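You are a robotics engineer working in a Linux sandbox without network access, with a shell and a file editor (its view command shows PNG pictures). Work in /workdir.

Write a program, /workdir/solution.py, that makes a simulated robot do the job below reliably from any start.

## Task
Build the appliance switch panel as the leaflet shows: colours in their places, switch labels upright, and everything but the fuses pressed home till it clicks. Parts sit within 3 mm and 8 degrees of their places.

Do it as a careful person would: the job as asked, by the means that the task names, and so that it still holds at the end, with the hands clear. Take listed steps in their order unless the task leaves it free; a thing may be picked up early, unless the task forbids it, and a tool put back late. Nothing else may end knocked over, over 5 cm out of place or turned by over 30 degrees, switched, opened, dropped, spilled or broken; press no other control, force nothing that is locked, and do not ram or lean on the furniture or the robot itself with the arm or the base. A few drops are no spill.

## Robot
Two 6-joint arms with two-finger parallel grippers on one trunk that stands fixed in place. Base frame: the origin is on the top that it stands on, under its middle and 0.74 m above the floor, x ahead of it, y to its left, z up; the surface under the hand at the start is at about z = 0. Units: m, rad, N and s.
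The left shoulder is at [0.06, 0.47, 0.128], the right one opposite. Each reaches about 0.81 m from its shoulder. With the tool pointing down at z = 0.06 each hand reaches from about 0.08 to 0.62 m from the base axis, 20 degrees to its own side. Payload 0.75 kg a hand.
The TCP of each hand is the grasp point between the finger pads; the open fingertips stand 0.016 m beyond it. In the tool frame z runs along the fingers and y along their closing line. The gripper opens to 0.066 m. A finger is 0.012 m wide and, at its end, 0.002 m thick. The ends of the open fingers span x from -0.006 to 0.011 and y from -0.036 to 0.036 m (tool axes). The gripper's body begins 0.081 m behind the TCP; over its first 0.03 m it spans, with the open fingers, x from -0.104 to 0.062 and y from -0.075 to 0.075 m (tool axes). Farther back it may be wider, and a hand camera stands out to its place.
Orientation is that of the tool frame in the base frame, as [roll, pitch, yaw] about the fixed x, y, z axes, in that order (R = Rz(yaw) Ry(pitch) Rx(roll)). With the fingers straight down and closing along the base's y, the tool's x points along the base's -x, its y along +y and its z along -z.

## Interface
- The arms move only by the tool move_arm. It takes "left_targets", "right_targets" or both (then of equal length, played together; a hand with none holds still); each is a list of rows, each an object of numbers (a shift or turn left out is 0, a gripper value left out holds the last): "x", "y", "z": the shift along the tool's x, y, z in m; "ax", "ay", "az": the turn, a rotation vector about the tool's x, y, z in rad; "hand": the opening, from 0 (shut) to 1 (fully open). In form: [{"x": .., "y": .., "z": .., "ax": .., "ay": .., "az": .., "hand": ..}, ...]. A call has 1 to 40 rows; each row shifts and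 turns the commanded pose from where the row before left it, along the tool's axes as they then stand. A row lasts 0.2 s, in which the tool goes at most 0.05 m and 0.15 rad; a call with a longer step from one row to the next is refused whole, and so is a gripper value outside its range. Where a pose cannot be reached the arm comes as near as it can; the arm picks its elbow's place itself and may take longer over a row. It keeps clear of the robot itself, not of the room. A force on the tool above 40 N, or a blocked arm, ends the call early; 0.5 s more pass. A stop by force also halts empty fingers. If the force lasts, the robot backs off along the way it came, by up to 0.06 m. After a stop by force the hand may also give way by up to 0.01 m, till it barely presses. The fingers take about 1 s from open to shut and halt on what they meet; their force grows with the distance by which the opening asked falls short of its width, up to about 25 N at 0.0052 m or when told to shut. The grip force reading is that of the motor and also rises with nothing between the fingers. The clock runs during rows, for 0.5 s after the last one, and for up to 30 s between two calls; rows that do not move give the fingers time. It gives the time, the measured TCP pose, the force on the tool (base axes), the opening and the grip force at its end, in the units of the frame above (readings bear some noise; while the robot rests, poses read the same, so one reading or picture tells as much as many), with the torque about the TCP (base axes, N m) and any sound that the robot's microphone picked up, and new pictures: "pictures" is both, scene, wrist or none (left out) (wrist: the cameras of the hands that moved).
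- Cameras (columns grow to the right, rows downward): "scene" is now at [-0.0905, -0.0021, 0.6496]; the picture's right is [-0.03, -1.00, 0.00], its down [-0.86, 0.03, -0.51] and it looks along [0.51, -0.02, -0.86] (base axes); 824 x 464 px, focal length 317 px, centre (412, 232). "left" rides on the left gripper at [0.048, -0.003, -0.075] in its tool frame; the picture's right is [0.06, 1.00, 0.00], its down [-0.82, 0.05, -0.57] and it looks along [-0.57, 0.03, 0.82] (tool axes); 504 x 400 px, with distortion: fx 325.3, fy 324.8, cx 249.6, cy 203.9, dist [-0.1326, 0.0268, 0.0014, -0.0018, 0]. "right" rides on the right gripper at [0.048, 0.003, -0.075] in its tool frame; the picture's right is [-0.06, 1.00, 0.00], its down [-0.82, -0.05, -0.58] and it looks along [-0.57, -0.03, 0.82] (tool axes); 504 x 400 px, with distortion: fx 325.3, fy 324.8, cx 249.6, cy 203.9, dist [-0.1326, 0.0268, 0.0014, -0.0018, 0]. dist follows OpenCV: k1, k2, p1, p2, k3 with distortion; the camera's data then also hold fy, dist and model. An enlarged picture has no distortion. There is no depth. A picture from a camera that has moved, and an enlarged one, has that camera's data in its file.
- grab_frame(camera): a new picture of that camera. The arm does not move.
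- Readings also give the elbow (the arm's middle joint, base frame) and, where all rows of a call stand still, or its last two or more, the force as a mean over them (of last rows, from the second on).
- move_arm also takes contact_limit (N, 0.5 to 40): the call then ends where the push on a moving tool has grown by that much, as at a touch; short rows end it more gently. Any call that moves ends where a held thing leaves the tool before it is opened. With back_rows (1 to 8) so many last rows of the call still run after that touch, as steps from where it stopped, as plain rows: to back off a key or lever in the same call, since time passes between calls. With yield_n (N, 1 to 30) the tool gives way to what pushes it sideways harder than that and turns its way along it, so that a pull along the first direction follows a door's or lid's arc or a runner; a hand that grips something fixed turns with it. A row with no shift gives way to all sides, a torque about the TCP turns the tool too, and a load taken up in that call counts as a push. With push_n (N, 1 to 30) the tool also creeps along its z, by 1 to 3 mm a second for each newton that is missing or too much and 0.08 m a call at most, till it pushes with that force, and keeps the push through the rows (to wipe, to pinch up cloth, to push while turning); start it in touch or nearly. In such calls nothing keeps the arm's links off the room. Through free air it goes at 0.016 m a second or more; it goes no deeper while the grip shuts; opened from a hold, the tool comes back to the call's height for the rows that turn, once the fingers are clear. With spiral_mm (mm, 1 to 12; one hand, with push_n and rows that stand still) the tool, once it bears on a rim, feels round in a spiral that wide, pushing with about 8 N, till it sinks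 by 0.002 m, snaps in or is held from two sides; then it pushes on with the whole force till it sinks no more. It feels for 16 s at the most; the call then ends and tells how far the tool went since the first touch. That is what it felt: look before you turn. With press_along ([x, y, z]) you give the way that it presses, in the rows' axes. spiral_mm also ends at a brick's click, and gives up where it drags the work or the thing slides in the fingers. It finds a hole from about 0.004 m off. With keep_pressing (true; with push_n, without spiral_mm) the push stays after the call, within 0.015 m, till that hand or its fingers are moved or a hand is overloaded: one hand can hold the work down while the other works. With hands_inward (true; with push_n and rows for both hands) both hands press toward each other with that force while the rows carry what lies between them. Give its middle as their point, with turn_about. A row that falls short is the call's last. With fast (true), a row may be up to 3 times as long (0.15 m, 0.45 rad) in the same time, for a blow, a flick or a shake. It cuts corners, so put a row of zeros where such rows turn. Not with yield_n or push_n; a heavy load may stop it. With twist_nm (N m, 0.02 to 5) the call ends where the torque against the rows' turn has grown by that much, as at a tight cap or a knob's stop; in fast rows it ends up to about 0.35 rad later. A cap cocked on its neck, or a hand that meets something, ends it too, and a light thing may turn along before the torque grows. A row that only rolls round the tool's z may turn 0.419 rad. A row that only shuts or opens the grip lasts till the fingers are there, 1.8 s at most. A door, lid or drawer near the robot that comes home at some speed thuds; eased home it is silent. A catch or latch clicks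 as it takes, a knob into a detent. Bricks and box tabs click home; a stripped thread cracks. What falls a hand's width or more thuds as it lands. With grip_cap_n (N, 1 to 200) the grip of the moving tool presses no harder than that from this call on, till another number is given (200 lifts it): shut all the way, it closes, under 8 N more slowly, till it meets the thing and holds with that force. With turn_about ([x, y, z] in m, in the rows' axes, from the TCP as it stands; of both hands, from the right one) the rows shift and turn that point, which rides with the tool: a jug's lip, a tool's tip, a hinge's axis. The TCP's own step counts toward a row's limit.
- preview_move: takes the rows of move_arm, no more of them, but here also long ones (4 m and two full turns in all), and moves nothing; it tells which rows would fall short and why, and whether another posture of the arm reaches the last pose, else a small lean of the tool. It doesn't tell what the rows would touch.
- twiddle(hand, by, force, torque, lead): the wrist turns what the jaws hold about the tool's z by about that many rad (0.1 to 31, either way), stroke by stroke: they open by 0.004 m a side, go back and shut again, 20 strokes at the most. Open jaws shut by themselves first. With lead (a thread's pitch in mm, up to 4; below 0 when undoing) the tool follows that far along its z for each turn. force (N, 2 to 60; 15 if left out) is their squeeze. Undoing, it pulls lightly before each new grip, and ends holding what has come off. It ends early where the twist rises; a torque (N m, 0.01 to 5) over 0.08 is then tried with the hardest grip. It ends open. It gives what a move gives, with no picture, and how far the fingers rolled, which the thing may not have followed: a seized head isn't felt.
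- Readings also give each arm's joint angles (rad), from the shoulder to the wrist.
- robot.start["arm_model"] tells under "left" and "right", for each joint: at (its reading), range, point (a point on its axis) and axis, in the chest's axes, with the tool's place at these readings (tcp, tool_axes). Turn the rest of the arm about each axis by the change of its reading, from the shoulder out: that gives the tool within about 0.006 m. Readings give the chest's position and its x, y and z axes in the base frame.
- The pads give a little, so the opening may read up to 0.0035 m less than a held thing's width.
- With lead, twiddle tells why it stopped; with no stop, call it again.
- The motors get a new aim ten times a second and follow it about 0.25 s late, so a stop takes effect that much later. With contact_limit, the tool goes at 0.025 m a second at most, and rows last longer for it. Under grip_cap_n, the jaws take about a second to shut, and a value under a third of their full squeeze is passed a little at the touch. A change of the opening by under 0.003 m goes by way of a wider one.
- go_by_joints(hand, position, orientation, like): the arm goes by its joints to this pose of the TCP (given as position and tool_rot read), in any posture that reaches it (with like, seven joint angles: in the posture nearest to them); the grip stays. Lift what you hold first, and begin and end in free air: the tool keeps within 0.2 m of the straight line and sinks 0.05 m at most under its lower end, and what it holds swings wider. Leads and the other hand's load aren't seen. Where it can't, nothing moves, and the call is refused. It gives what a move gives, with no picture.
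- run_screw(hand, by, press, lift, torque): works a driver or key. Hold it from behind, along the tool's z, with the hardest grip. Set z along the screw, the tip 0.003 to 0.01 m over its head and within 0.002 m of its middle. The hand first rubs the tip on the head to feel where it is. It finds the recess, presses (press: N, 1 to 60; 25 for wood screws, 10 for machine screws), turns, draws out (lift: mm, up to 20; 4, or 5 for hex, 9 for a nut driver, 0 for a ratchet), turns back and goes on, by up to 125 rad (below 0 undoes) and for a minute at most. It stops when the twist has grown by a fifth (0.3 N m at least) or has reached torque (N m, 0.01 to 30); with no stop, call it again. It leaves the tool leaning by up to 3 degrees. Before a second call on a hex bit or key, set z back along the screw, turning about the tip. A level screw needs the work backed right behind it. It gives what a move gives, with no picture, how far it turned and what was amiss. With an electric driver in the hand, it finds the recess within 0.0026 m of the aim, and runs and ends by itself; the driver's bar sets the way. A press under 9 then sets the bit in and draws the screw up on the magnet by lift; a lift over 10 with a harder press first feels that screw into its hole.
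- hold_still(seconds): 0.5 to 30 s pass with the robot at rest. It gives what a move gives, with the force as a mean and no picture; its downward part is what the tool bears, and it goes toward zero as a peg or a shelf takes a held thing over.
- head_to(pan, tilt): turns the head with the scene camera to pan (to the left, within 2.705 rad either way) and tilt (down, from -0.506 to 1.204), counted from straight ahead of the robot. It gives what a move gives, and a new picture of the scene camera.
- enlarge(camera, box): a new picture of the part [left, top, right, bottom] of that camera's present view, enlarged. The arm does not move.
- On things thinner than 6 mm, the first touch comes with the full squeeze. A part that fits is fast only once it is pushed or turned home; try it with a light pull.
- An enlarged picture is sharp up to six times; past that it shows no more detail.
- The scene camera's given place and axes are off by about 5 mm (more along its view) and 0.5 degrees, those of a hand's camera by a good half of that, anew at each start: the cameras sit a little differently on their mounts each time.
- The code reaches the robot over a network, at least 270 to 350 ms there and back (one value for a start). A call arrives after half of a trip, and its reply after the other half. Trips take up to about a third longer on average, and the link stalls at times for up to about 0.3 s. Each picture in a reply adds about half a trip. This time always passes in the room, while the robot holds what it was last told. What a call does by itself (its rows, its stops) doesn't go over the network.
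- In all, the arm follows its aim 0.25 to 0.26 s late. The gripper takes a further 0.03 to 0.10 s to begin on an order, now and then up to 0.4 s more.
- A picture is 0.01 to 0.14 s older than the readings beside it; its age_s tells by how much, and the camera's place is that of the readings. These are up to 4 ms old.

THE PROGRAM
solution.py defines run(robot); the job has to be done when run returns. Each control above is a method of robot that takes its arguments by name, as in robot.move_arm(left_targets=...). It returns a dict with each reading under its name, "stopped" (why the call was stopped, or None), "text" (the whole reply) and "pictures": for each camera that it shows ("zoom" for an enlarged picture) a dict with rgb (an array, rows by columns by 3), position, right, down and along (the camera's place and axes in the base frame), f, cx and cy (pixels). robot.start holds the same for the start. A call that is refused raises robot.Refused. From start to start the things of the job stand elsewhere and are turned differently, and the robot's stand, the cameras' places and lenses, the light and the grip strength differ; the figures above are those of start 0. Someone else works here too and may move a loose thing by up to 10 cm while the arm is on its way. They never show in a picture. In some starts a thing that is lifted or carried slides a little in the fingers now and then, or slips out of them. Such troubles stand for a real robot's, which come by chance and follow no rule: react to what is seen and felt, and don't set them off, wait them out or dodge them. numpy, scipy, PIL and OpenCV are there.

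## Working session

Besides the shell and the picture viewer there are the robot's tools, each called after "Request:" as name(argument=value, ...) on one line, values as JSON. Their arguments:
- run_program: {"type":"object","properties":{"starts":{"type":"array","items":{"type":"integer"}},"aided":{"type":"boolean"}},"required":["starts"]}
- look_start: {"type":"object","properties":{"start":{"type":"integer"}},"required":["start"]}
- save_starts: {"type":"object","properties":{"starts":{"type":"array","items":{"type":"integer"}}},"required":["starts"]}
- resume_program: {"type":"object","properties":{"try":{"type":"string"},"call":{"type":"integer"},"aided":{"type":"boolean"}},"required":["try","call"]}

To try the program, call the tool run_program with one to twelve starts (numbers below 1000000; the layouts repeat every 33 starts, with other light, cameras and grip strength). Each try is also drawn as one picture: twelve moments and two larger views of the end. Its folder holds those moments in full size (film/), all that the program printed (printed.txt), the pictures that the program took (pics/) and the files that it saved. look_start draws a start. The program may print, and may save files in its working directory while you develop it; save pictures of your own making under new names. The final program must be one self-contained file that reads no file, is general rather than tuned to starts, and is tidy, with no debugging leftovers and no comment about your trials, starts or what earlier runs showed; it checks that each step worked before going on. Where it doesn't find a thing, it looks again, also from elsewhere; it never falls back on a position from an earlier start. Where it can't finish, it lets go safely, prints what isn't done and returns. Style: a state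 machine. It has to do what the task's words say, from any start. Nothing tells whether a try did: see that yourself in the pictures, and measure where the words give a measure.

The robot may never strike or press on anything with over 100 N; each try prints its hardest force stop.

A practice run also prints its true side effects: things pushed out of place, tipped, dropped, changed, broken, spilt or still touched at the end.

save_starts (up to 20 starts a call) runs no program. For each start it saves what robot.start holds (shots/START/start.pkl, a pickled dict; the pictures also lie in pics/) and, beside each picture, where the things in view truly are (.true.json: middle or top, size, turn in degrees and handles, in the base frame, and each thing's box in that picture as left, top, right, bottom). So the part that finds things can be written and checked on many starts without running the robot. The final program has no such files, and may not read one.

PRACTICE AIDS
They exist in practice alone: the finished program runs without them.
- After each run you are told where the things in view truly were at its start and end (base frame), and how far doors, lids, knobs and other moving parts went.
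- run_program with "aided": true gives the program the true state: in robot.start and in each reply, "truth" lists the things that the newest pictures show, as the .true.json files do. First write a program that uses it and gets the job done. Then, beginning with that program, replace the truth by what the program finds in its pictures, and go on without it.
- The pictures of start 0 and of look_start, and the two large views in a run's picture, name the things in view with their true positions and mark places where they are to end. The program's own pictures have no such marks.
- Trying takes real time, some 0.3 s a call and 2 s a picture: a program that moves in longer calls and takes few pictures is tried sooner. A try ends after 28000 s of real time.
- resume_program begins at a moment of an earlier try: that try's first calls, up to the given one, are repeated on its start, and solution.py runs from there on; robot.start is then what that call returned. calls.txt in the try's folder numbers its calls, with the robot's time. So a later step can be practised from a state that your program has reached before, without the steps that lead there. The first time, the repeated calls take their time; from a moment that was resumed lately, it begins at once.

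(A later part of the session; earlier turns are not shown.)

```bash
cd /workdir && cat src/i_plan.py src/e_kinds.py
```

```text
# ---------------------------------------------------------------- choosing arm and grip

TILTS = np.arange(-30, 41, 5) * DEG
RISE = 45 * MM
OVER_HOME = 4 * MM
RELAY_COST = 3.0
BENCH_BEND, PANEL_BEND = 0.62, 0.85


@dataclass(eq=False)
class Grip:
    """A way to hold a part: the tool's frame in the part's, the width there and what speaks against it."""

    tool: np.ndarray
    width: float
    cost: float


@dataclass(eq=False)
class Move:
    """One lift of a part from its frame to a goal, which is a step's slot or else a spot on the bench."""

    arm: Arm
    part: Part
    grip: Grip
    frame: np.ndarray
    opening: float
    goal: np.ndarray
    step: Step
    cost: float


def grips(kind):
    """The grips from above; round parts are turned by their twins."""
    found = []
    for side, width in enumerate(kind.widths):
        yaws = () if width is None else (90, -90) if kind.period > math.pi else (90,)
        for yaw, tilt in product(yaws, TILTS):
            rot = tool_rot((yaw - 90 * side) * DEG, tilt)
            depth = (kind.hold - kind.floor - 5 * abs(math.sin(tilt))) / math.cos(tilt)
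            tool = pose(EZ * kind.hold * MM - rot @ (TIP - EZ * depth * MM), rot)
            found.append(Grip(tool, width * MM, ((tilt / DEG - 5) / 24) ** 2))
    return found


def strain(arm, tool, bent):
    """What speaks against a tool frame for this arm: being folded up, or stretched out near the least elbow angle."""
    joints = joints_for(arm, tool)
    if joints is None or joints[2] < bent or joints_for(arm, shifted(tool, EZ * RISE)) is None:
        return math.inf
    return (max(0, bent + 0.4 - joints[2]) / 0.3) ** 2 + (max(0, joints[2] - 2.5) / 0.4) ** 2 + 0.05 * joints[5] ** 2


def pose_costs(arm, tools, openings, things, bent):
    """For each tool frame its cost with the best of the openings, and that opening."""
    costs = np.array([strain(arm, tool, bent) for tool in tools])
    chosen, able = np.zeros(len(tools)), np.flatnonzero(np.isfinite(costs))
    if len(able):
        tightness = []
        for rank, opening in enumerate(openings):
            fingers, body = hand_room(np.array(tools)[able], opening, things, (0, RISE / 2))
            tight = 0.5 * rank + (np.maximum(0, 6 * MM - fingers) / (3 * MM)) ** 2 + ((30 * MM - body) / (15 * MM)) ** 2
            tightness.append(np.where((fingers > 1.5 * MM) & (body > 6 * MM), tight, math.inf))
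        costs[able] += np.min(tightness, axis=0)
        chosen[able] = np.array(openings)[np.argmin(tightness, axis=0)]
    return costs, chosen


class Planner:
    """Finds the cheapest way for a part into its slot, if need be by way of a spot on the bench."""

    def __init__(self, station):
        self.station, self.refused = station, []
        self.grips = {}

    def options(self, kind, frame, things, rooms, bent, ways):
        """For each arm and grip at this frame of a part: the cost, the twin of the frame to use and the opening."""
        ways = ways or self.grips.setdefault(kind, grips(kind))
        twins, table = np.array([frame @ twin for twin in kind.twins()]), {}
        for arm, width in product(self.station.arms, {grip.width for grip in ways}):
            alike = [grip for grip in ways if grip.width == width]
            tools = [twin @ grip.tool for grip in alike for twin in twins]
            costs, openings = pose_costs(arm, tools, [min(width + room, OPEN) for room in rooms], things, bent)
            for side, tool, penalty in self.refused:
                if side == arm.side:
                    costs += penalty * (np.abs(np.array(tools) - tool)[:, :3] < (0.3, 0.3, 0.3, 0.02)).all((1, 2))
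            for grip, row, opening in zip(alike, costs.reshape(len(alike), -1), openings.reshape(len(alike), -1)):
                if np.isfinite(row.min()):
                    table[arm, grip] = (row.min(), twins[row.argmin()], opening[row.argmin()])
        return table

    def refuse(self, arm, tool, penalty=math.inf):
        """Speaks against tool frames like this one from now on."""
        self.refused.append((arm.side, tool, min(penalty, 1e3)))

    def bench_options(self, part, frame, ways=None):
        return self.options(part.kind, frame, self.station.obstacles(part), (15 * MM, 8 * MM), BENCH_BEND, ways)

    def slot_options(self, step, things, room=4 * MM):
        frame = shifted(self.station.housing() @ step.slot, EZ * OVER_HOME)
        table = self.options(step.kind, frame, things, (room,), PANEL_BEND, None)
        return {key: value for key, value in table.items() if key[1].width == step.kind.widths[0] * MM}

    def revisit(self, step, built):
        """A move that only takes the hand back to a part in the panel, or None."""
        station = self.station
        rest = panel_shape([other for other in built if (other.x, other.y) != (step.x, step.y)])
        things = [(rest if shape is station.panel else shape, frame) for shape, frame in station.obstacles()]
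        moves = [Move(arm, Part(step.kind, step.colour, goal), grip, goal, opening, goal, step, cost + grip.cost)
                 for (arm, grip), (cost, goal, opening) in self.slot_options(step, things, 8 * MM).items()]
        return min(moves, key=lambda move: move.cost, default=None)

    def spots(self, part):
        """Free frames for the part on the bench between the arms."""
        grid = np.array([(x, y, 4 * MM) for x in np.arange(0.1, 0.56, 0.015) for y in np.arange(-0.36, 0.37, 0.015)])
        things = self.station.obstacles(part)
        room = np.min([shape.distance(carry(inverse(frame), grid), 0.09) for shape, frame in things], axis=0)
        far = np.max([np.linalg.norm((grid - arm.shoulder)[:, :2], axis=1) for arm in self.station.arms], axis=0)
        merit = np.where(room > min(part.kind.size[:2]) / 2 + 18 * MM, 2 * room - np.maximum(far, 0.55), -math.inf)
        outline = part.kind.corners[:, None] + np.linspace(0, 1, 9)[:, None] * (part.kind.corners * (0, -2, 0))[:, None]
        for _ in range(6):
            if np.isfinite(merit.max()):
                x, y, _ = best = grid[merit.argmax()]
                merit[np.linalg.norm(grid - best, axis=1) < 0.07] = -math.inf
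                frames = [flat_pose(x, y, 0, yaw) for yaw in part.kind.turns(30 * DEG)]
                yield from (frame for frame in frames if all(
                    shape.distance(carry(inverse(place) @ frame, outline.reshape(-1, 3)), 0.02).min() > 12 * MM
                    for shape, place in things))

    def plan(self, part, step):
        """The first move of the cheapest way, or None."""
        def best(sources, targets, goal_step=None, extra=0.0):
            moves = [Move(arm, part, grip, *sources[arm, grip][1:], targets[arm, grip][1], goal_step,
                          grip.cost + sources[arm, grip][0] + targets[arm, grip][0] + extra)
                     for arm, grip in sources if (arm, grip) in targets]
            return min(moves, key=lambda move: move.cost, default=None)

        here, there = self.bench_options(part, part.frame), self.slot_options(step, self.station.obstacles())
        chosen = best(here, there, step)
        if not here or not there:
            return None
        least = sum(min(cost + key[1].cost for key, (cost, _, _) in table.items()) for table in (here, there))
        for frame in self.spots(part):
            if chosen and chosen.cost < least + RELAY_COST + 0.7:
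                break
            between = self.bench_options(part, frame)
            second = best(between, there)
            first = best(here, between, None, second.cost + RELAY_COST) if second else None
            if first and (chosen is None or first.cost < chosen.cost):
                chosen = first
        return chosen if chosen and chosen.cost < 1e3 else None

    def aside(self, move, held):
        """The best frame on the bench for setting down the part as it now sits in the hand, or None."""
        grip, options = Grip(inverse(held), move.grip.width, 0.0), []
        for frame in self.spots(move.part):
            cost, twin, _ = self.bench_options(move.part, frame, [grip]).get((move.arm, grip), (math.inf, None, None))
            options.append((cost + 0.05 * len(options), twin))
        return min(options, key=lambda option: option[0], default=(0, None))[1]

    def lookout(self, spot):
        """An arm and a tool frame from which its camera sees a spot on the bench, or None."""
        station, ways = self.station, []
        around = carry(inverse(station.housing()), spot + np.array(list(product((-0.015, 0.02), (-0.04, 0.04), (0.005,)))))
        for arm, yaw, tilt in product(station.arms, np.arange(0, 360, 30) * DEG, (-25 * DEG, -10 * DEG, 10 * DEG, 30 * DEG)):
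            tool = viewpoint(arm, spot, yaw, tilt, 0.26, 20 * DEG)
            joints = joints_for(arm, tool)
            if joints is not None and tool[2, 3] > 0.1:
                eye = carry(inverse(station.housing()), (tool @ arm.mount)[:3, 3])
                cost = 5 * station.panel.hides(eye, around, 0).mean() + abs(tilt) + abs(joints[2] - 1.7) + 0.2 * abs(joints[5])
                ways.append((cost, arm, tool))
        for _, arm, tool in sorted(ways, key=lambda way: way[0]):
            if min(room[0] for room in hand_room(tool, OPEN, station.obstacles())) > 20 * MM:
                return arm, tool
        return None
# ---------------------------------------------------------------- the parts and the order of work

@dataclass(eq=False)
class Kind:
    """A kind of part and how it is handled. Lengths in mm; heights from the part's underside."""

    name: str
    shape: Shape
    period: float   # the turn about its axis after which it looks the same; 0 if it is round
    home: float     # the height of its underside over the deck when it is home
    way_in: tuple   # how far above home it first meets the panel, enters its fit and is let go
    hold: float     # the height at which the fingers take it
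    floor: float    # the lowest that the fingertips may come beside it
    widths: tuple   # its widths there along x and y
    ledges: tuple   # the height at which it is pressed home and the opening for that; then the same under a cover

    def __post_init__(self):
        self.entry, self.mouth, self.loose = np.array(self.way_in) * MM
        self.corners = np.vstack(self.shape.corners)
        self.size = np.ptp(self.corners, axis=0)
        self.centre = EZ * self.size[2] / 2
        self.long = self.size[1] > 0.1

    def turns(self, step):
        """The yaws at which it looks different."""
        return np.arange(0, self.period - 1e-6, step) if self.period else np.zeros(1)

    def twins(self):
        """Turns about its axis that change nothing."""
        return [flat_pose(0, 0, 0, yaw) for yaw in np.arange(0, 2 * math.pi - 1e-6, self.period or 15 * DEG)]


YOKES = [Kind(name + " yoke", yoke_shape(name == "fuse"), 2 * math.pi, 0, (11, 11, 6), 4.5, 0, (46, None), ((8, 38),))
         for name in ("switch", "fuse")]
COVERS = [Kind(name + " cover", cover_shape(name == "fuse"), math.pi, 0.5, (17, 10.5, 6), 8, 3, (52, None), ((13, 43),))
          for name in ("switch", "fuse")]
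SWITCH = Kind("switch", switch_shape(), 2 * math.pi, -14, (22, 22, 14), 32, 27.3, (32.2, 22.1), ((24, 33.8), (35, 28.4)))
BARREL = Kind("barrel", barrel_shape(), 0, -14, (22, 22, 15), 32, 27.3, (21, None), ((24, 22.6), (36, 17.2)))
FUSE = Kind("fuse", fuse_shape(), 0, 1, (26, 26, 18), 31, 25, (10, None), ((38, 3),))
CAP = Kind("cap", cap_shape(), 0, 22, (19, 5, 3.3), 13, 7, (22, None), ((20, 1),))

CIRCUITS = ("orange", "blue", "green", "yellow")
RATINGS = ("brown", "black", "brown", "red")


@dataclass(eq=False)
class Step:
    """One part of the panel: its kind, its colour and its place on the deck in mm."""

    kind: Kind
    colour: str
    x: float
    y: float = 0.0

    def __post_init__(self):
        self.slot = pose(np.array([self.x, self.y, self.kind.home]) * MM)

    def __str__(self):
        place = "" if self.kind.long else " for place %d" % (SLOTS.index(self.y) + 1)
        return "%s %s%s" % (self.colour, self.kind.name, place)


def leaflet_stages():
    """The leaflet's stages in their order; within a stage the order is free."""
    def row(kind, colours, x):
        return [Step(kind, colour, x, y) for colour, y in zip(colours, SLOTS)]

    def pair(kinds, colour):
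        return [Step(kind, colour, x) for kind, x in zip(kinds, (-ROW, ROW))]

    return [pair(YOKES, "grey"), row(SWITCH, CIRCUITS, -ROW), row(BARREL, CIRCUITS, ROW), pair(COVERS, "white"),
            row(FUSE, RATINGS, ROW), row(CAP, ["black"] * 4, ROW)]


def panel_shape(steps):
    """The housing with these steps' parts in their places."""
    shape = housing_shape()
    for step in steps:
        shape.join(step.kind.shape, step.slot)
    return shape


@dataclass(eq=False)
class Part:
    """A loose part where it was last seen."""

    kind: Kind
    colour: str
    frame: np.ndarray
    score: float = 0.0

    def middle(self):
        return carry(self.frame, self.kind.centre)
```

```bash
cd /workdir && cat src/f_finder.py src/d_parts.py
```

```text
# ---------------------------------------------------------------- finding loose parts in a picture

TINTS = {"table": (0, 0), "plain": (-0.19, 0.28), "blue": (-0.61, 0.73), "green": (-0.85, -0.27),
         "yellow": (0.0, -1.0), "orange": (0.58, -0.58), "red": (0.9, 0.07), "brown": (0.19, -0.1)}
TINT = {name: index for index, name in enumerate(TINTS)}
BENCH = np.array([(-0.03, -0.70), (0.76, 0.58)])
GOOD = 0.6


def on_bench(points):
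    return ((points[..., :2] > BENCH[0]) & (points[..., :2] < BENCH[1])).all(-1)


def rest_poses(kind, fallen):
    """The ways in which a part may lie with its middle over the origin."""
    if fallen:
        return []
    return [np.eye(4)] + ([pose(EZ * RACK_TOP * MM)] if kind in YOKES else [])


class Finder:
    """Finds parts in one view by their colour against the table's, and by their edges."""

    def __init__(self, view, fixtures, hiding=()):
        self.view, self.blockers = view, [(shape, frame, 1 * MM) for shape, frame in hiding]
        width, height = view.size
        grid = np.mgrid[0:height + 8:8, 0:width + 8:8][::-1].transpose(1, 2, 0)
        bench = on_bench(view.on_level(grid.reshape(-1, 2), 0.0)).reshape(grid.shape[:2])
        self.hidden = view.outline(hiding, 2)
        self.free = bench.repeat(8, 0).repeat(8, 1)[:height, :width] & ~view.outline(fixtures, 3) & ~grown(self.hidden, 1)
        logs = np.log(view.soft + 6)
        sample = logs[::3, ::3][self.free[::3, ::3]] if self.free[::3, ::3].sum() > 300 else logs.reshape(-1, 3)
        self.light = logs[..., 1] - np.median(sample[:, 1])
        self.chroma = logs[..., ::2] - logs[..., 1:2] - np.median(sample[:, ::2] - sample[:, 1:2], axis=0)
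        self.tint = np.argmin([((self.chroma - np.float32(tint)) ** 2).sum(2) for tint in TINTS.values()], axis=0)
        self.tint[(self.tint == TINT["table"]) & (self.light < -1.1)] = TINT["plain"]
        self.tint[(self.tint == TINT["brown"]) & (self.light > -0.15)] = TINT["table"]

    def visible(self, part):
        """The share of a part that this view should show."""
        points = carry(part.frame, part.kind.corners)
        pixels = self.view.project(points)
        inside = self.view.inside(pixels) & ((points - self.view.eye) @ self.view.frame[:3, 2] > 0.02)
        u, v = pixels[inside].astype(int).T
        return (~self.hidden[v, u]).sum() / len(points)

    def fuse_colour(self, frame):
        axis = carry(frame, np.outer(np.linspace(10, 27, 18) * MM, EZ))
        sight = unit(self.view.eye - axis[0])
        facing = unit(sight - frame[:3, 2] * (sight @ frame[:3, 2]))
        side = np.cross(frame[:3, 2], facing)
        pixels = self.view.project(np.vstack([axis + (4.5 * facing + k * side) * MM for k in (-2, 0, 2)]))
        u, v = np.round(pixels[self.view.inside(pixels)]).astype(int).T
        u, v = u[~self.hidden[v, u]], v[~self.hidden[v, u]]
        if len(u) < 9 or norm(pixels[17] - pixels[0]) < 7:
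            return None
        darker = self.light[v, u] <= np.percentile(self.light[v, u], 60)
        red = np.median(self.chroma[v, u, 0][darker])
        return "red" if red > 0.45 else "brown" if red > 0.12 else "black" if red < 0.07 else None

    def judge(self, kind, colour, fit, view, window):
        """A part for this fit, scored by its edges and by how well its colour fills its outline."""
        inside = view.outline([(kind.shape, fit.frame)])
        seen = ~self.hidden[window]
        core, halo = grown(inside, -1) & seen, grown(inside, 4) & ~grown(inside, 2) & seen & self.free[window]
        if core.sum() < 12 or fit.count < 12:
            return Part(kind, colour, fit.frame)
        match, light = self.tint[window] == TINT.get(colour, TINT["plain"]), self.light[window]
        if kind is FUSE:
            match = (self.tint[window] == TINT["plain"]) & (light > -0.5)
        elif kind is CAP:
            match = match & (light < -0.2)
        elif kind.long:
            match = match & ((light > 0.15) == (kind in COVERS))
        wanted = 0.15 if kind is FUSE else 0.45 if kind.long else 0.7
        fill, spill = min(match[core].mean() / wanted, 1), match[halo].sum() / (halo.sum() + 10)
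        colour = self.fuse_colour(fit.frame) if kind is FUSE else colour
        return Part(kind, colour, fit.frame, fit.share * fill * (1 - 0.7 * spill))

    def fit(self, kind, colour, starts, reach, lift=1 * MM, tip=0.3 * DEG):
        """The best part near these frames; reach, lift and tip tell how far off they may be."""
        middle = carry(starts[0], kind.centre)
        scale = self.view.scale(middle)
        view, window = self.view.crop(self.view.project(middle)[0], (norm(kind.size) * 0.7 + reach) * scale + 12)
        tried = sorted(((*slide(view, kind.shape, start, self.blockers, max(reach * scale, 4)), start)
                        for start in starts), key=lambda t: -t[0])
        parts = []
        for _, slid, start in tried[:3]:
            middle = carry(start, kind.centre)
            frame = shifted(start, view.on_level(view.project(carry(slid, kind.centre)), middle[2])[0] - middle)
            fit = refine([view], kind.shape, frame, belief((0.02, 0.02, lift), (tip, tip, 10 * DEG)), None, self.blockers)
            parts.append(self.judge(kind, colour, fit, view, window))
        return max(parts, key=lambda part: part.score)

    def claim(self, part):
        self.free &= ~self.view.outline([(part.kind.shape, part.frame)], 3)

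    def blobs(self):
        """Patches that aren't table and aren't accounted for, the largest first: area, tint and pixels."""
        found = []
        for name in list(TINTS)[1:]:
            mask = grown(grown((self.tint == TINT[name]) & self.free, -1), 1)
            count, labels, stats, middles = cv2.connectedComponentsWithStats(mask.astype(np.uint8))
            for k in range(1, count):
                left, top, width, height, size = stats[k]
                area = size / self.view.scale(self.view.on_level(middles[k], 0.02)[0]) ** 2 / MM ** 2
                if area > 25:
                    rows, columns = np.nonzero(labels[top:top + height, left:left + width] == k)
                    found.append((area, name, np.column_stack([columns + left, rows + top])))
        return sorted(found, key=lambda blob: -blob[0])

    def clutter(self):
        """Blocks that stand for the larger blobs which no part explains."""
        blocks = []
        for area, tint, pixels in self.blobs():
            if area > 250 and tint != "brown":
                height = min(1.1 * math.sqrt(area), 70)
                middle, size, yaw = cv2.minAreaRect(np.float32(self.view.on_level(pixels, height / 2 * MM)[:, :2] / MM))
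                if min(size) > 9:
                    blocks.append((block_shape(size, 0, height), flat_pose(*np.array(middle) * MM, 0, yaw * DEG)))
        return blocks

    def explain(self, area, tint, pixels, wanted, fallen):
        """The best of the wanted parts for a blob."""
        if tint in CIRCUITS:
            options = [(SWITCH, tint), (BARREL, tint)] if area > 150 else []
        else:
            options = [(FUSE, None)] if area < 1200 else []
            options += [(CAP, "black")] if 100 < area < 3000 and tint == "plain" else []
            options += [(kind, "grey" if kind in YOKES else "white") for kind in YOKES + COVERS
                        if 1500 < area < 25000 and tint == "plain"]
        parts = []
        for kind, colour in options:
            if not any(count > 0 and k is kind and colour in (c, None) for (k, c), count in wanted.items()):
                continue
            for rest in rest_poses(kind, fallen):
                spots = self.view.on_level(pixels, carry(rest, kind.centre)[2])
                x, y, _ = spots.mean(0)
                reach = np.ptp(spots, axis=0).max() * 0.25 + (16 if kind is FUSE else 6) * MM
                yaws = kind.turns(5 * DEG if kind.long else 15 * DEG) if lean(rest) < 0.1 else np.arange(24) * 15 * DEG
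                parts.append(self.fit(kind, colour, [flat_pose(x, y, 0, yaw) @ rest for yaw in yaws], reach))
        return max(parts, key=lambda part: part.score, default=None)

    def find(self, known, wanted):
        """The known parts that are still there or out of view, and those of the wanted that are new."""
        parts = []
        for part in known:
            visible = self.visible(part)
            seen = self.fit(part.kind, part.colour, [part.frame], 8 * MM) if visible > 0.3 else None
            if seen and seen.score > GOOD - 0.1 and visible > 0.7:
                part.frame, part.colour = seen.frame, part.colour or seen.colour
            elif visible > 0.7:
                continue
            parts.append(part)
            self.claim(part)
        wanted = wanted - Counter((part.kind, part.colour) for part in parts)
        for fallen in (False, False, True):
            for area, tint, pixels in self.blobs():
                if self.free[pixels[:, 1], pixels[:, 0]].mean() > 0.9:
                    part = self.explain(area, tint, pixels, wanted, fallen)
                    if part and part.score > GOOD and all(norm(part.middle() - p.middle()) > 9 * MM for p in parts):
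                        parts.append(part)
                        wanted[part.kind, part.colour] -= 1
                        self.claim(part)
        return parts
# ---------------------------------------------------------------- the kit and its surroundings, in mm

SLOTS = (45, 15, -15, -45)
ROW = 37
DECK = 52
RACK_TOP = 14
RIM = ((0, 1), (1, 0))


def housing_shape():
    """The origin is the middle of the deck."""
    shape = Shape(3.0)
    shape.rect((0, 0, 0), (142, 176), RIM)
    shape.box((142, 176), -41, 0)
    shape.rect((0, 0, -41), (180, 220), RIM, weight=0.5)
    shape.box((180, 220), -DECK, -41)
    shape.box((22, 16), -36, -14, at=(0, -95))
    for x in (-ROW, ROW):
        shape.rect((x, 0, 0), (36, 120), bright=1)
    for y in SLOTS:
        shape.rect((0, y, 0), (9.2, 27.2), bright=-1, weight=2)
    shape.spacing = 1.5
    for x, y, width in ((ROW, 68, 8), (ROW, -68, 5.4), (9 - ROW, 68, 5.4), (9 - ROW, -68, 8)):
        shape.tier(width, 0, 11, None, 1.5, weight=0.3, at=(x, y))
    return shape


def yoke_shape(fused):
    shape = Shape(2.0)
    shape.tier((46, 150), 0, 8)
    for y in SLOTS:
        if fused:
            shape.ring((0, y, 8), 18.2)
        else:
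            shape.rect((0, y, 8), (32.6, 20.6))
        shape.rect((-21.1, y, 8), (3.6, 22))
    for y in (68, -68):
        shape.ring((0 if fused else 9, y, 8), 8.7 if (y > 0) == fused else 6.2)
    return shape


def cover_shape(fused):
    shape = Shape(2.0)
    shape.tier((52, 156), 0, 13)
    for y in SLOTS:
        if fused:
            shape.ring((0, y, 13), 22.6, bright=1)
        else:
            shape.rect((0, y, 13), (32.9, 23.1), bright=1)
    return shape


def barrel_shape():
    shape = Shape(1.0)
    shape.tier(18, 0, 22, 1.3, None)
    shape.tier(26, 22, 24, 0.4, 0.4)
    shape.tier(21, 24, 36, None, 0.8)
    shape.tier(16, 36, 41, None, 0.75)
    shape.ring((0, 0, 40.2), 10.8, ((-0.7, 0.7), (-0.7, 0.7)), bright=1)
    shape.ring((0, 0, 41), 12.4, ((0, 1), (-0.7, 0.7)))
    return shape


def switch_shape():
    """The white bar on the rocker lies toward +x."""
    shape = Shape(1.0)
    shape.tier((32.1, 20), 0, 22, 0.5, None)
    shape.tier((38, 25), 22, 24)
    shape.tier((32.2, 22.1), 24, 35, None, 0.6)
    rocker = pose((0, 0, 38.1), turn(-EY * 5.7 * DEG))
    shape.rect(rocker[:3, 3], (26.2, 17), RIM, rot=rocker[:3, :3])
    shape.rect(carry(rocker, EX * 9.6), (4, 15), bright=-1, weight=2, rot=rocker[:3, :3])
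    shape.solid(carry(rocker, list(product((-13.1, 13.1), (-8.5, 8.5), (0, -6)))))
    return shape


def fuse_shape():
    shape = Shape(0.8)
    shape.tier(10, 0, 7.3, 0.85, None, weight=0.5)
    shape.tier(10, 7.3, 31, None, None)
    shape.tier(10, 31, 38, None, 0.85)
    for z in (7.3, 31):
        shape.ring((0, 0, z), 10, ((1, 0), (1, 0)))
    return shape


def cap_shape():
    shape = Shape(1.0)
    shape.tier(22, 0, 20, 0.0, 1.0)
    return shape


def fuse_rack_shape():
    shape = Shape(2.0)
    shape.tier((28, 168), 0, 19)
    for y in (-63, -21, 21, 63):
        shape.ring((0, y, 19), 10.7, bright=1)
    return shape


def yoke_rack_shape():
    shape = Shape(2.0)
    shape.box((150, 104), 0, 5)
    for y in (-30, 30):
        shape.box((150, 12), 0, RACK_TOP - 0.5, at=(0, y))
    return shape


def leaflet_shape():
    """The origin is the middle of the leaflet's lower edge; it leans toward +x."""
    shape, slope = Shape(8.0), turn(-EY * 58 * DEG)
    shape.rect(slope @ EX * 153, (306, 425), bright=-1, rot=slope)
    shape.solid([(x, y, z) for x, z in ((0, 0), (162.2, 259.5), (170, 259.5), (170, 0)) for y in (-212.5, 212.5)])
    return shape


def block_shape(size, low, high):
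    shape = Shape(1e3)
    shape.tier(size, low, high, None, None)
    return shape


def finger_shape(opening):
    """The outline of the fingertips in the tool's frame; opening in m."""
    shape = Shape(0.8)
    for sign in (1, -1):
        front, back, outer, flank, heel = (np.array([x, sign * (opening / MM / 2 + y), z]) for x, y, z in (
            (8.67, -0.13, 16), (-1.22, -0.2, 16), (8.67, 1.5, 16), (13.09, 12.05, -7), (-12.83, 3.03, -16.2)))
        shape.line(front, back, EX, EX, bright=EZ, count=12)
        shape.line(front, outer, EX, EX, bright=EZ, count=3)
        shape.line(outer, flank, EX, EX, bright=EZ, count=24)
        shape.line(back, heel, EX, EX, bright=-EX, count=24)
    return shape


def jaw_shape(opening):
    """What the fingers and their carriages hide, in the tool's frame; opening in m."""
    shape, half = Shape(1.0), opening / MM / 2
    sections = (((8.7, -1.2), (-0.1, 1.5), 16), ((23.3, -28.6), (7.4, 36.4), -60))
    for sign in (1, -1):
        shape.solid([(x, sign * (half + y), z) for xs, ys, z in sections for x in xs for y in ys])
        shape.box((44, 80), -70, -37, at=(-1, sign * (half + 45)))
    return shape


def hand_points(opening):
    """Points on the outside of the hand in the tool's frame: those of the fingers, then those of the body."""
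    fingers = []
    for z in (16, 10, 3, -5, -14, -24, -36, -50, -64):
        back, front = np.interp(-z, (-16, 16, 50), (-4, -14, -26)), np.interp(-z, (-16, 16, 50), (10, 16, 24))
        outer = np.interp(-z, (-16, 7, 30), (2, 12.5, 20))
        fingers += [(x, sign * (opening / MM / 2 + y), z) for sign in (1, -1) for y in (0, outer)
                    for x in np.linspace(back, front, 4)]
    body = list(product((-25, 25), np.linspace(-75, 75, 7), (-81, -111)))
    body += product((38, 62), (-12, 12), (-66, -88))
    body += product((-104, -80, -55), (-24, 24), (-100, -150))
    body += product((-32, 32), (-36, 36), (-135, -170, -200, -235))
    return np.array(fingers) * MM, np.array(body) * MM
```

```bash
cd /workdir && for d in runs/019_start*; do echo "== $d"; grep -n "pop" $d/log.txt | head -3 | cut -c1-150; done; cat dev/lg.sh
```

```text
== runs/019_start33
270:[316] ## cap placed 45 {'snap': 6, 'pop': 0, 'thud': 0}
289:[336] ## cap placed 15 {'snap': 6, 'pop': 0, 'thud': 0}
308:[355] ## cap placed -15 {'snap': 6, 'pop': 0, 'thud': 0}
== runs/019_start34
164:[202]    !! heard: pop
355:[650]    !! heard: pop
360:[655] ## cap placed 45 {'snap': 6, 'pop': 2, 'thud': 0}
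== runs/019_start35
271:[315] ## cap placed 15 {'snap': 6, 'pop': 0, 'thud': 0}
285:[329]    !! heard: pop
291:[334] ## cap placed -15 {'snap': 7, 'pop': 1, 'thud': 0}
== runs/019_start36
281:[322]    !! heard: pop
286:[327] ## cap placed 45 {'snap': 6, 'pop': 1, 'thud': 0}
305:[347] ## cap placed 15 {'snap': 6, 'pop': 1, 'thud': 0}
== runs/019_start37
256:[285] ## cap placed 45 {'snap': 6, 'pop': 0, 'thud': 0}
276:[305] ## cap placed 15 {'snap': 6, 'pop': 0, 'thud': 0}
296:[325] ## cap placed -15 {'snap': 6, 'pop': 0, 'thud': 0}
== runs/019_start38
194:[327]    !! heard: pop
196:[330]   push barrel -45 owed 1 : 3.2/1 2.0/1 1.4/2 0.4/6 0.3/10 0.3/10 0.2/15*pop 0.3/6 8.2/-2 10.0/-3
226:[442]    !! heard: pop
== runs/019_start39
257:[293] ## cap placed 45 {'snap': 6, 'pop': 0, 'thud': 0}
279:[315] ## cap placed 15 {'snap': 6, 'pop': 0, 'thud': 0}
300:[336] ## cap placed -15 {'snap': 6, 'pop': 0, 'thud': 0}
== runs/019_start41
== runs/019_start42
163:[193]    !! heard: pop
350:[643] ## cap placed 45 {'snap': 6, 'pop': 1, 'thud': 0}
367:[660]    !! heard: pop
== runs/019_start43
82:[126]    !! heard: pop, pop
84:[127]   push barrel -15 owed 1 : 7.1/1 2.1/1*snap 2.1/1 8.4/1*pop+pop 9.0/-2
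290:[359] ## cap placed 45 {'snap': 8, 'pop': 2, 'thud': 0}
== runs/019_start44
287:[318] ## cap placed 45 {'snap': 6, 'pop': 0, 'thud': 0}
307:[338] ## cap placed 15 {'snap': 6, 'pop': 0, 'thud': 0}
328:[360] ## cap placed -15 {'snap': 6, 'pop': 0, 'thud': 0}
== runs/019_start45
253:[285] ## cap placed 45 {'snap': 6, 'pop': 0, 'thud': 0}
271:[304] ## cap placed 15 {'snap': 6, 'pop': 0, 'thud': 0}
291:[324] ## cap placed -15 {'snap': 6, 'pop': 0, 'thud': 0}
#!/bin/bash
# lg.sh RUN from to [grep -v pattern]
awk -v a=$2 -v b=$3 '{n=substr($1,2)+0; if(n>=a&&n<=b)print}' /workdir/runs/$1/log.txt | grep -Ev "${4:-^$}" | cut -c1-${W:-130} | sed 's/  */ /g' | head -${N:-70}
```

```bash
cd /workdir && N=16 W=150 dev/lg.sh 019_start34 192 203; echo; N=16 W=150 dev/lg.sh 019_start42 184 194; echo; N=12 W=150 dev/lg.sh 019_start35 324 331; echo; N=12 W=150 dev/lg.sh 019_start36 317 323; echo;  N=12 W=150 dev/lg.sh 019_start43 119 128
```

```text
[192] fit fuse brown 0.83 [-0.6 0.3 0.7 -0.2 -0.1 0.3]
[193] fit fuse brown 0.80 [-0.5 -0.3 0.6 -0.1 -0.2 0.3]
[193] approach > grasp 
[197] held True 0.83 0.83 [-0.3 -0.1 -0. 0. -0.1 -0. ]
[197] grasp > bring opening 9.1 held [-0.1 -0.1 -0. 0. 0. -0. ] 
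[198] rel 0.91 | 0.83 [ 0.9 1.6 49. 0.2 -0.3 -0. ] F [2. 2. 2.]
[198] bring > align 
[199] rel 0.92 | 0.87 [ 0.8 -0.2 35.7 0. 0.1 0.1] F [-0. 2. 3.]
[199] align > insert 
[200] creep [-0.8 0.2 -4. ] > [-0.3 -0.6 -5.7] rel [ 0.5 -0.9 30. 0.1] F [2. 2. 2.]
[201] creep [-0.5 0.9 -4. ] > [-0.5 0.8 -4.7] rel [-0.1 -0.1 25.4 -0. ] F [-0. 0. 2.]
[202] !! heard: pop
[202] creep [ 0.1 0.1 -4. ] > [ 0.1 -0.1 -4.4] rel [-0. -0.2 21. -0. ] F [2. 2. 2.]
[203] creep [ 0. 0. -4.] > [-0.1 0. -4.2] rel [-0.1 -0.2 16.8 -0.1] F [1. 1. 2.]

[185] creep [-0.8 -1.1 -1.6] > [-0.7 -0.1 -1.2] F [2. 2. 1.]
[188] held True 0.84 0.85 [ 0.6 0.2 -0.3 -0.2 0. 0.1]
[188] grasp > bring opening 8.7 held [ 1.2 0.2 -0.5 -0.2 0.3 0.1] 
[189] rel 0.90 | 0.83 [-1.5 -1. 47.4 -0.1 -0. 0. ] F [1. 1. 2.]
[189] bring > align 
[190] rel 0.91 | 0.86 [ 0.2 -0. 38.6 -0.1 -0.1 -0.2] F [-1. 0. 2.]
[190] align > insert 
[191] creep [-0.2 0. -4.2] > [-0. -0.5 -3.6] rel [ 0.2 -0.5 35. -0.3] F [0. 1. 2.]
[192] creep [-0.2 0.5 -4.2] > [ 0.2 0.4 -6.8] rel [ 0.3 -0.1 28.1 -0.3] F [1. 2. 2.]
[193] !! heard: pop
[193] creep [-0.3 0.1 -4.2] > [-0.5 -0. -5.7] rel [-0.2 -0.1 22.4 -0.2] F [2. 2. 2.]
[194] creep [ 0. 0. -4.2] > [-0.4 -0.5 -6. ] rel [-0.5 -0.5 16.4 -0.1] F [1. 2. 1.]

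[324] rel 0.75 0.77 | 0.71 [-1.9 0.7 44.7 0.4 -0.4 0.2] F [1. 2. 3.]
[324] bring > align 
[325] rel 0.79 0.82 | 0.73 [-0.1 -0.1 28.1 -0.2 0.2 0.1] F [ 0. -0. 2.]
[325] align > insert 
[326] creep [ 0.1 0.1 -4.9] > [ 1.2 0.4 -4. ] rel [ 1.1 0.3 24.1 0.1] F [0. 1. 2.]
[327] creep [-1.1 -0.3 -4.9] > [-0.7 -0.4 -6.4] rel [ 0.3 -0.1 17.7 0.1] F [ 0. -0. 0.]
[328] creep [-0.3 0.1 -4.8] > [-0.2 -1. -6.8] rel [ 0.1 -1. 11. 0.1] F [1. 2. 2.]
[329] !! heard: pop
[329] creep [-0.1 1. -4.8] > [ 0.9 1.5 -0.9] rel [ 1.1 0.6 10.1 -0.1] F [1. 1. 6.]
[330] !! heard: snap
[330] creep [-1.1 -0.6 -5.8] rub 1.0 > [-0.4 0. -7.4] rel [0.7 0.6 2.6 0. ] F [-1. -1. 0.]
[331] rel 0.68 0.67 0.71 | 0.76 [ 0.6 0.5 2.6 0. 0.3 -0.1] F [ 0. -0. 1.]

[317] rel 0.85 0.87 | 0.83 [ 2.4 -0.8 27.9 -0.2 0.1 0. ] F [ 0. -0. 2.]
[317] align > insert 
[318] creep [-2.4 0.8 -4. ] > [-2.3 1.8 -4.3] rel [-0. 0.9 23.6 -0. ] F [-1. -1. 1.]
[319] creep [ 0. -0.9 -4. ] > [-0.5 -1. -4.9] rel [-0.5 -0.1 18.7 -0.1] F [1. 2. 2.]
[320] creep [ 0.5 0.1 -4. ] > [-0.3 -0.2 -5.4] rel [-0.8 -0.3 13.3 -0.1] F [1. 1. 3.]
[321] creep [ 0.8 0.3 -4. ] > [ 0.5 -0.1 -3.2] rel [-0.3 -0.4 10.1 -0.2] F [1. 2. 9.]
[322] !! heard: pop
[322] creep [ 0.3 0.4 -4. ] > [-0. -0.4 -4.5] rel [-0.4 -0.8 5.5 -0.2] F [1. 2. 2.]
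[323] creep [ 0.4 0.8 -4. ] > [ 0.3 0.4 -2.7] rel [-0.1 -0.4 2.8 -0.3] F [1. 1. 3.]

[119] creep [ 0.2 0.2 -6.6] > [ 0.5 0. -6.2] rel [ 0.1 -0.1 16.5 0.8] F [ 0. -1. 2.]
[120] creep [-0. 0. -4.] > [-0. -0.4 -3.2] rel [ 0.1 -0.5 13.3 0.8] F [-0. -1. 2.]
[121] rel 0.79 0.79 | 0.89 [ 0.1 -0.3 12.8 -0.4 1. 0.8] F [ 0. -0. 2.]
[121] insert > release 
[122] release > press 
[124] !! heard: snap
[124] creep [-0. -0. -1.] rub 1.0 > [-2.3 0.6 -5. ] F [-2. 4. 1.]
[126] !! heard: pop, pop
[126] creep [0. 0. 5.] > [ 0.5 -0.9 6.3] F [ 3. -5. 1.]
[127] push barrel -15 owed 1 : 7.1/1 2.1/1*snap 2.1/1 8.4/1*pop+pop 9.0/-2
[127] press > inspect 
```

```bash
cd /workdir && ls runs | tail -12; grep -h "steady\|## press\|## hold" runs/027*/log.txt runs/028*/log.txt | cut -c1-900 | head -12; grep -n "##" runs/019_start36/log.txt runs/019_start42/log.txt runs/019_start34/log.txt | grep -v placed | cut -c1-150
```

```text
019_start43
019_start44
019_start45
020_start35
021_start35
022_start35
023_start35
024_start35
025_start35
026_start35
027_start35
028_start35
[19]    steady 0.4,-0.6,1.2<0.0,0.0/-0,-0,-0 0.6,-0.9,-0.3<-0.1,-0.1/3,-0,10 0.0,-0.9,-0.0<0.1,0.0/-4,-0,3 0.1,-0.8,-0.1<0.1,0.0/-2,0,5 0.2,-0.9,-0.1<0.1,0.0/-4,0,6 0.2,-0.9,-0.2<0.1,0.0/1,0,8 0.0,-0.6,-1.1<0.0,0.0/4,0,12 *snap U-0.3,-0.9,-0.9<0.4,0.0/-3,0,-0 L1.5,-1.2,8.3<0.0,-0.1/-0,0,-2
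[19] ## press  15 l tilt 0 elb 1.05 bias 0.0 push 8.7 jump [-0.16 0.27 -0.90] S1P0 then S0P0
[63]    steady -0.2,-0.7,3.4<0.0,-0.1/-1,-0,-0 -1.7,-1.3,-1.8<0.6,-0.2/-0,0,5 -1.7,-1.3,-1.9<0.6,-0.2/-0,0,8 -1.7,-1.3,-1.9<0.6,-0.2/2,0,12 -1.8,-1.4,-1.9<0.7,-0.2/-3,0,7 -1.7,-1.3,-1.9<0.7,-0.2/-5,0,8 -1.7,-1.3,-1.8<0.8,-0.2/-0,-0,11 -1.7,-1.3,-2.0<0.7,-0.2/4,-0,16 -1.6,-1.2,-2.0<0.7,-0.2/4,-0,17 -1.7,-1.3,-1.9<0.7,-0.1/-3,0,12 -1.7,-1.3,-1.9<0.7,-0.1/-2,-0,13 -1.6,-1.3,-2.0<0.7,-0.1/-0,-0,15 -1.6,-1.3,-2.0<0.7,-0.1/-1,-0,15 -1.7,-1.3,-2.0<0.7,-0.1/0,-0,16 -1.7,-1.3,-2.0<0.7,-0.1/1,-0,17 -1.6,-1.2,-2.0<0.7,-0.1/-3,-0,16 -1.6,-1.2,-2.0<0.7,-0.1/-2,0,17 U-1.1,-1.3,-1.7<1.0,-0.1/-3,0,3 L0.3,-1.1,6.3<0.9,0.0/-0,-0,-2
[63] ## press again 15 l tilt 0 elb 1.06 bias 0.0 push 15.7 jump [0.00 0.00 0.00] S0P0 then S0P0
[91]    steady 0.6,0.4,-0.1<0.4,0.0/-0,0,-0 0.5,-0.3,-1.5<0.3,0.1/4,0,7 0.5,-0.3,-1.4<0.3,0.1/-1,0,3 0.5,-0.3,-1.5<0.3,0.1/4,0,9 0.5,-0.3,-1.5<0.2,0.1/5,0,11 0.0,-0.2,-1.4<0.3,0.2/-4,-0,2 0.0,-0.2,-1.4<0.4,0.1/-3,-0,2 0.1,-0.2,-1.4<0.4,0.1/-6,0,3 0.1,-0.2,-1.4<0.4,0.1/-4,0,4 0.2,-0.3,-1.4<0.4,0.1/-3,1,5 0.3,-0.2,-1.4<0.4,0.1/-5,-0,4 0.3,-0.2,-1.5<0.4,0.1/-1,0,8 0.3,-0.3,-1.5<0.4,0.1/-3,1,8 0.4,-0.2,-1.5<0.4,0.1/-3,0,9 0.6,-0.2,-1.5<0.4,0.1/-2,1,12 0.7,-0.2,-1.5<0.2,0.2/1,0,16 0.7,-0.2,-1.5<0.2,0.2/-2,1,14 0.7,-0.3,-1.5<0.2,0.0/-4,1,11 0.7,-0.3,-1.5<0.2,0.0/-3,1,12 U0.2,-0.4,-1.4<0.4,0.2/7,0,4 L-0.9,-1.4,4.1<0.5,0.0/-0,0,-3
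[91] ## press again 15 l tilt 0 elb 1.06 bias 0.0 push 15.3 jump [0.00 0.00 0.00] S0P0 then S0P0
[107]    steady -0.3,0.8,1.2<0.2,0.1/-1,-0,-0 -0.2,1.4,-0.5<0.3,0.1/-4,0,4 -0.5,1.7,-0.7<0.3,0.1/3,0,10 -0.6,1.8,-1.3<0.4,0.1/-6,0,3 *snap U-0.4,1.7,-1.3<0.5,0.1/-4,0,2 L1.3,1.2,9.1<0.2,0.2/-8,0,-2
[107] ## press  -15 l tilt 2 elb 0.93 bias 0.0 push 6.0 jump [-0.11 0.06 -0.60] S1P0 then S0P0
[138]    steady 0.2,-1.3,3.4<-0.1,-0.2/-2,-0,-1 -1.2,-1.3,-0.7<0.4,-0.1/-6,0,3 -1.2,-1.3,-0.8<0.4,-0.1/-3,0,5 -1.1,-1.3,-0.9<0.4,-0.0/-1,0,7 -0.8,-1.1,-1.6<0.3,0.0/0,0,10 *snap U-0.7,-1.2,-1.5<0.8,-0.0/-2,0,5 L0.6,-1.3,8.9<0.5,0.1/-7,0,-2
[138] ## press again -15 l tilt 2 elb 0.93 bias 0.0 push 7.0 jump [0.35 0.26 -0.70] S1P0 then S0P0
[159]    steady -0.1,0.1,2.4<-0.1,0.1/2,0,0 -2.0,-0.4,-0.3<0.5,0.0/-4,0,2 -1.9,-0.4,-0.3<0.5,0.0/-4,0,3 -1.8,-0.3,-0.3<0.5,0.0/-4,0,4 -1.7,-0.3,-0.5<0.5,0.0/0,-0,7 -1.4,-0.1,-0.6<0.4,0.0/1,-0,10 -1.6,-0.2,-1.5<0.4,0.0/1,-0,10 *snap U-2.3,-0.2,-1.2<0.7,0.1/-4,-0,-1 L-2.3,-0.1,6.9<0.4,0.1/-0,-0,-2
[159] ## press  45 l tilt 0 elb 1.24 bias 0.0 push 8.7 jump [-0.21 -0.09 -0.90] S1P0 then S0P0
runs/019_start36/log.txt:348:[390] ## saved state.pkl call 390
runs/019_start36/log.txt:349:[390] ## net -1
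runs/019_start36/log.txt:355:[402] ## cap 15 right tilt 5 first 10 split 1 open 1 at 13.0 S1 P1 
runs/019_start36/log.txt:363:[419] ## cap -15 right tilt 5 first 10 split 1 open 1 at 17.5 S0 P0 
runs/019_start36/log.txt:367:[426] ## cap 45 right tilt 10 first 10 split 1 open 1 at 10.0 S1 P0 
runs/019_start36/log.txt:375:[441] ## cap -45 right tilt 5 first 10 split 1 open 1 at 16.0 S1 P0 
runs/019_start42/log.txt:416:[708] ## saved state.pkl call 708
runs/019_start42/log.txt:417:[708] ## net -2
runs/019_start42/log.txt:421:[715] ## cap 15 right tilt 10 first 7 split 0 open 1 at 7.0 S2 P0 
runs/019_start42/log.txt:431:[727] ## cap -15 right tilt 5 first 7 split 0 open 1 at 16.0 S1 P1 
runs/019_start42/log.txt:435:[733] ## cap 45 right tilt 15 first 7 split 0 open 1 at 7.0 S1 P0 
runs/019_start42/log.txt:441:[743] ## cap -45 right tilt 5 first 7 split 0 open 1 at 10.0 S1 P1 
runs/019_start34/log.txt:427:[720] ## saved state.pkl call 720
runs/019_start34/log.txt:428:[720] ## net -1
runs/019_start34/log.txt:434:[727] ## cap 15 right tilt 5 first 10 split 0 open 1 at 13.0 S1 P0 
runs/019_start34/log.txt:443:[738] ## cap -15 right tilt 5 first 10 split 0 open 1 at 17.5 S1 P1 
runs/019_start34/log.txt:447:[744] ## cap 45 right tilt 10 first 10 split 0 open 1 at 10.0 S1 P0 
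runs/019_start34/log.txt:452:[751] ## cap -45 right tilt 5 first 10 split 0 open 1 at 11.5 S1 P0 
```

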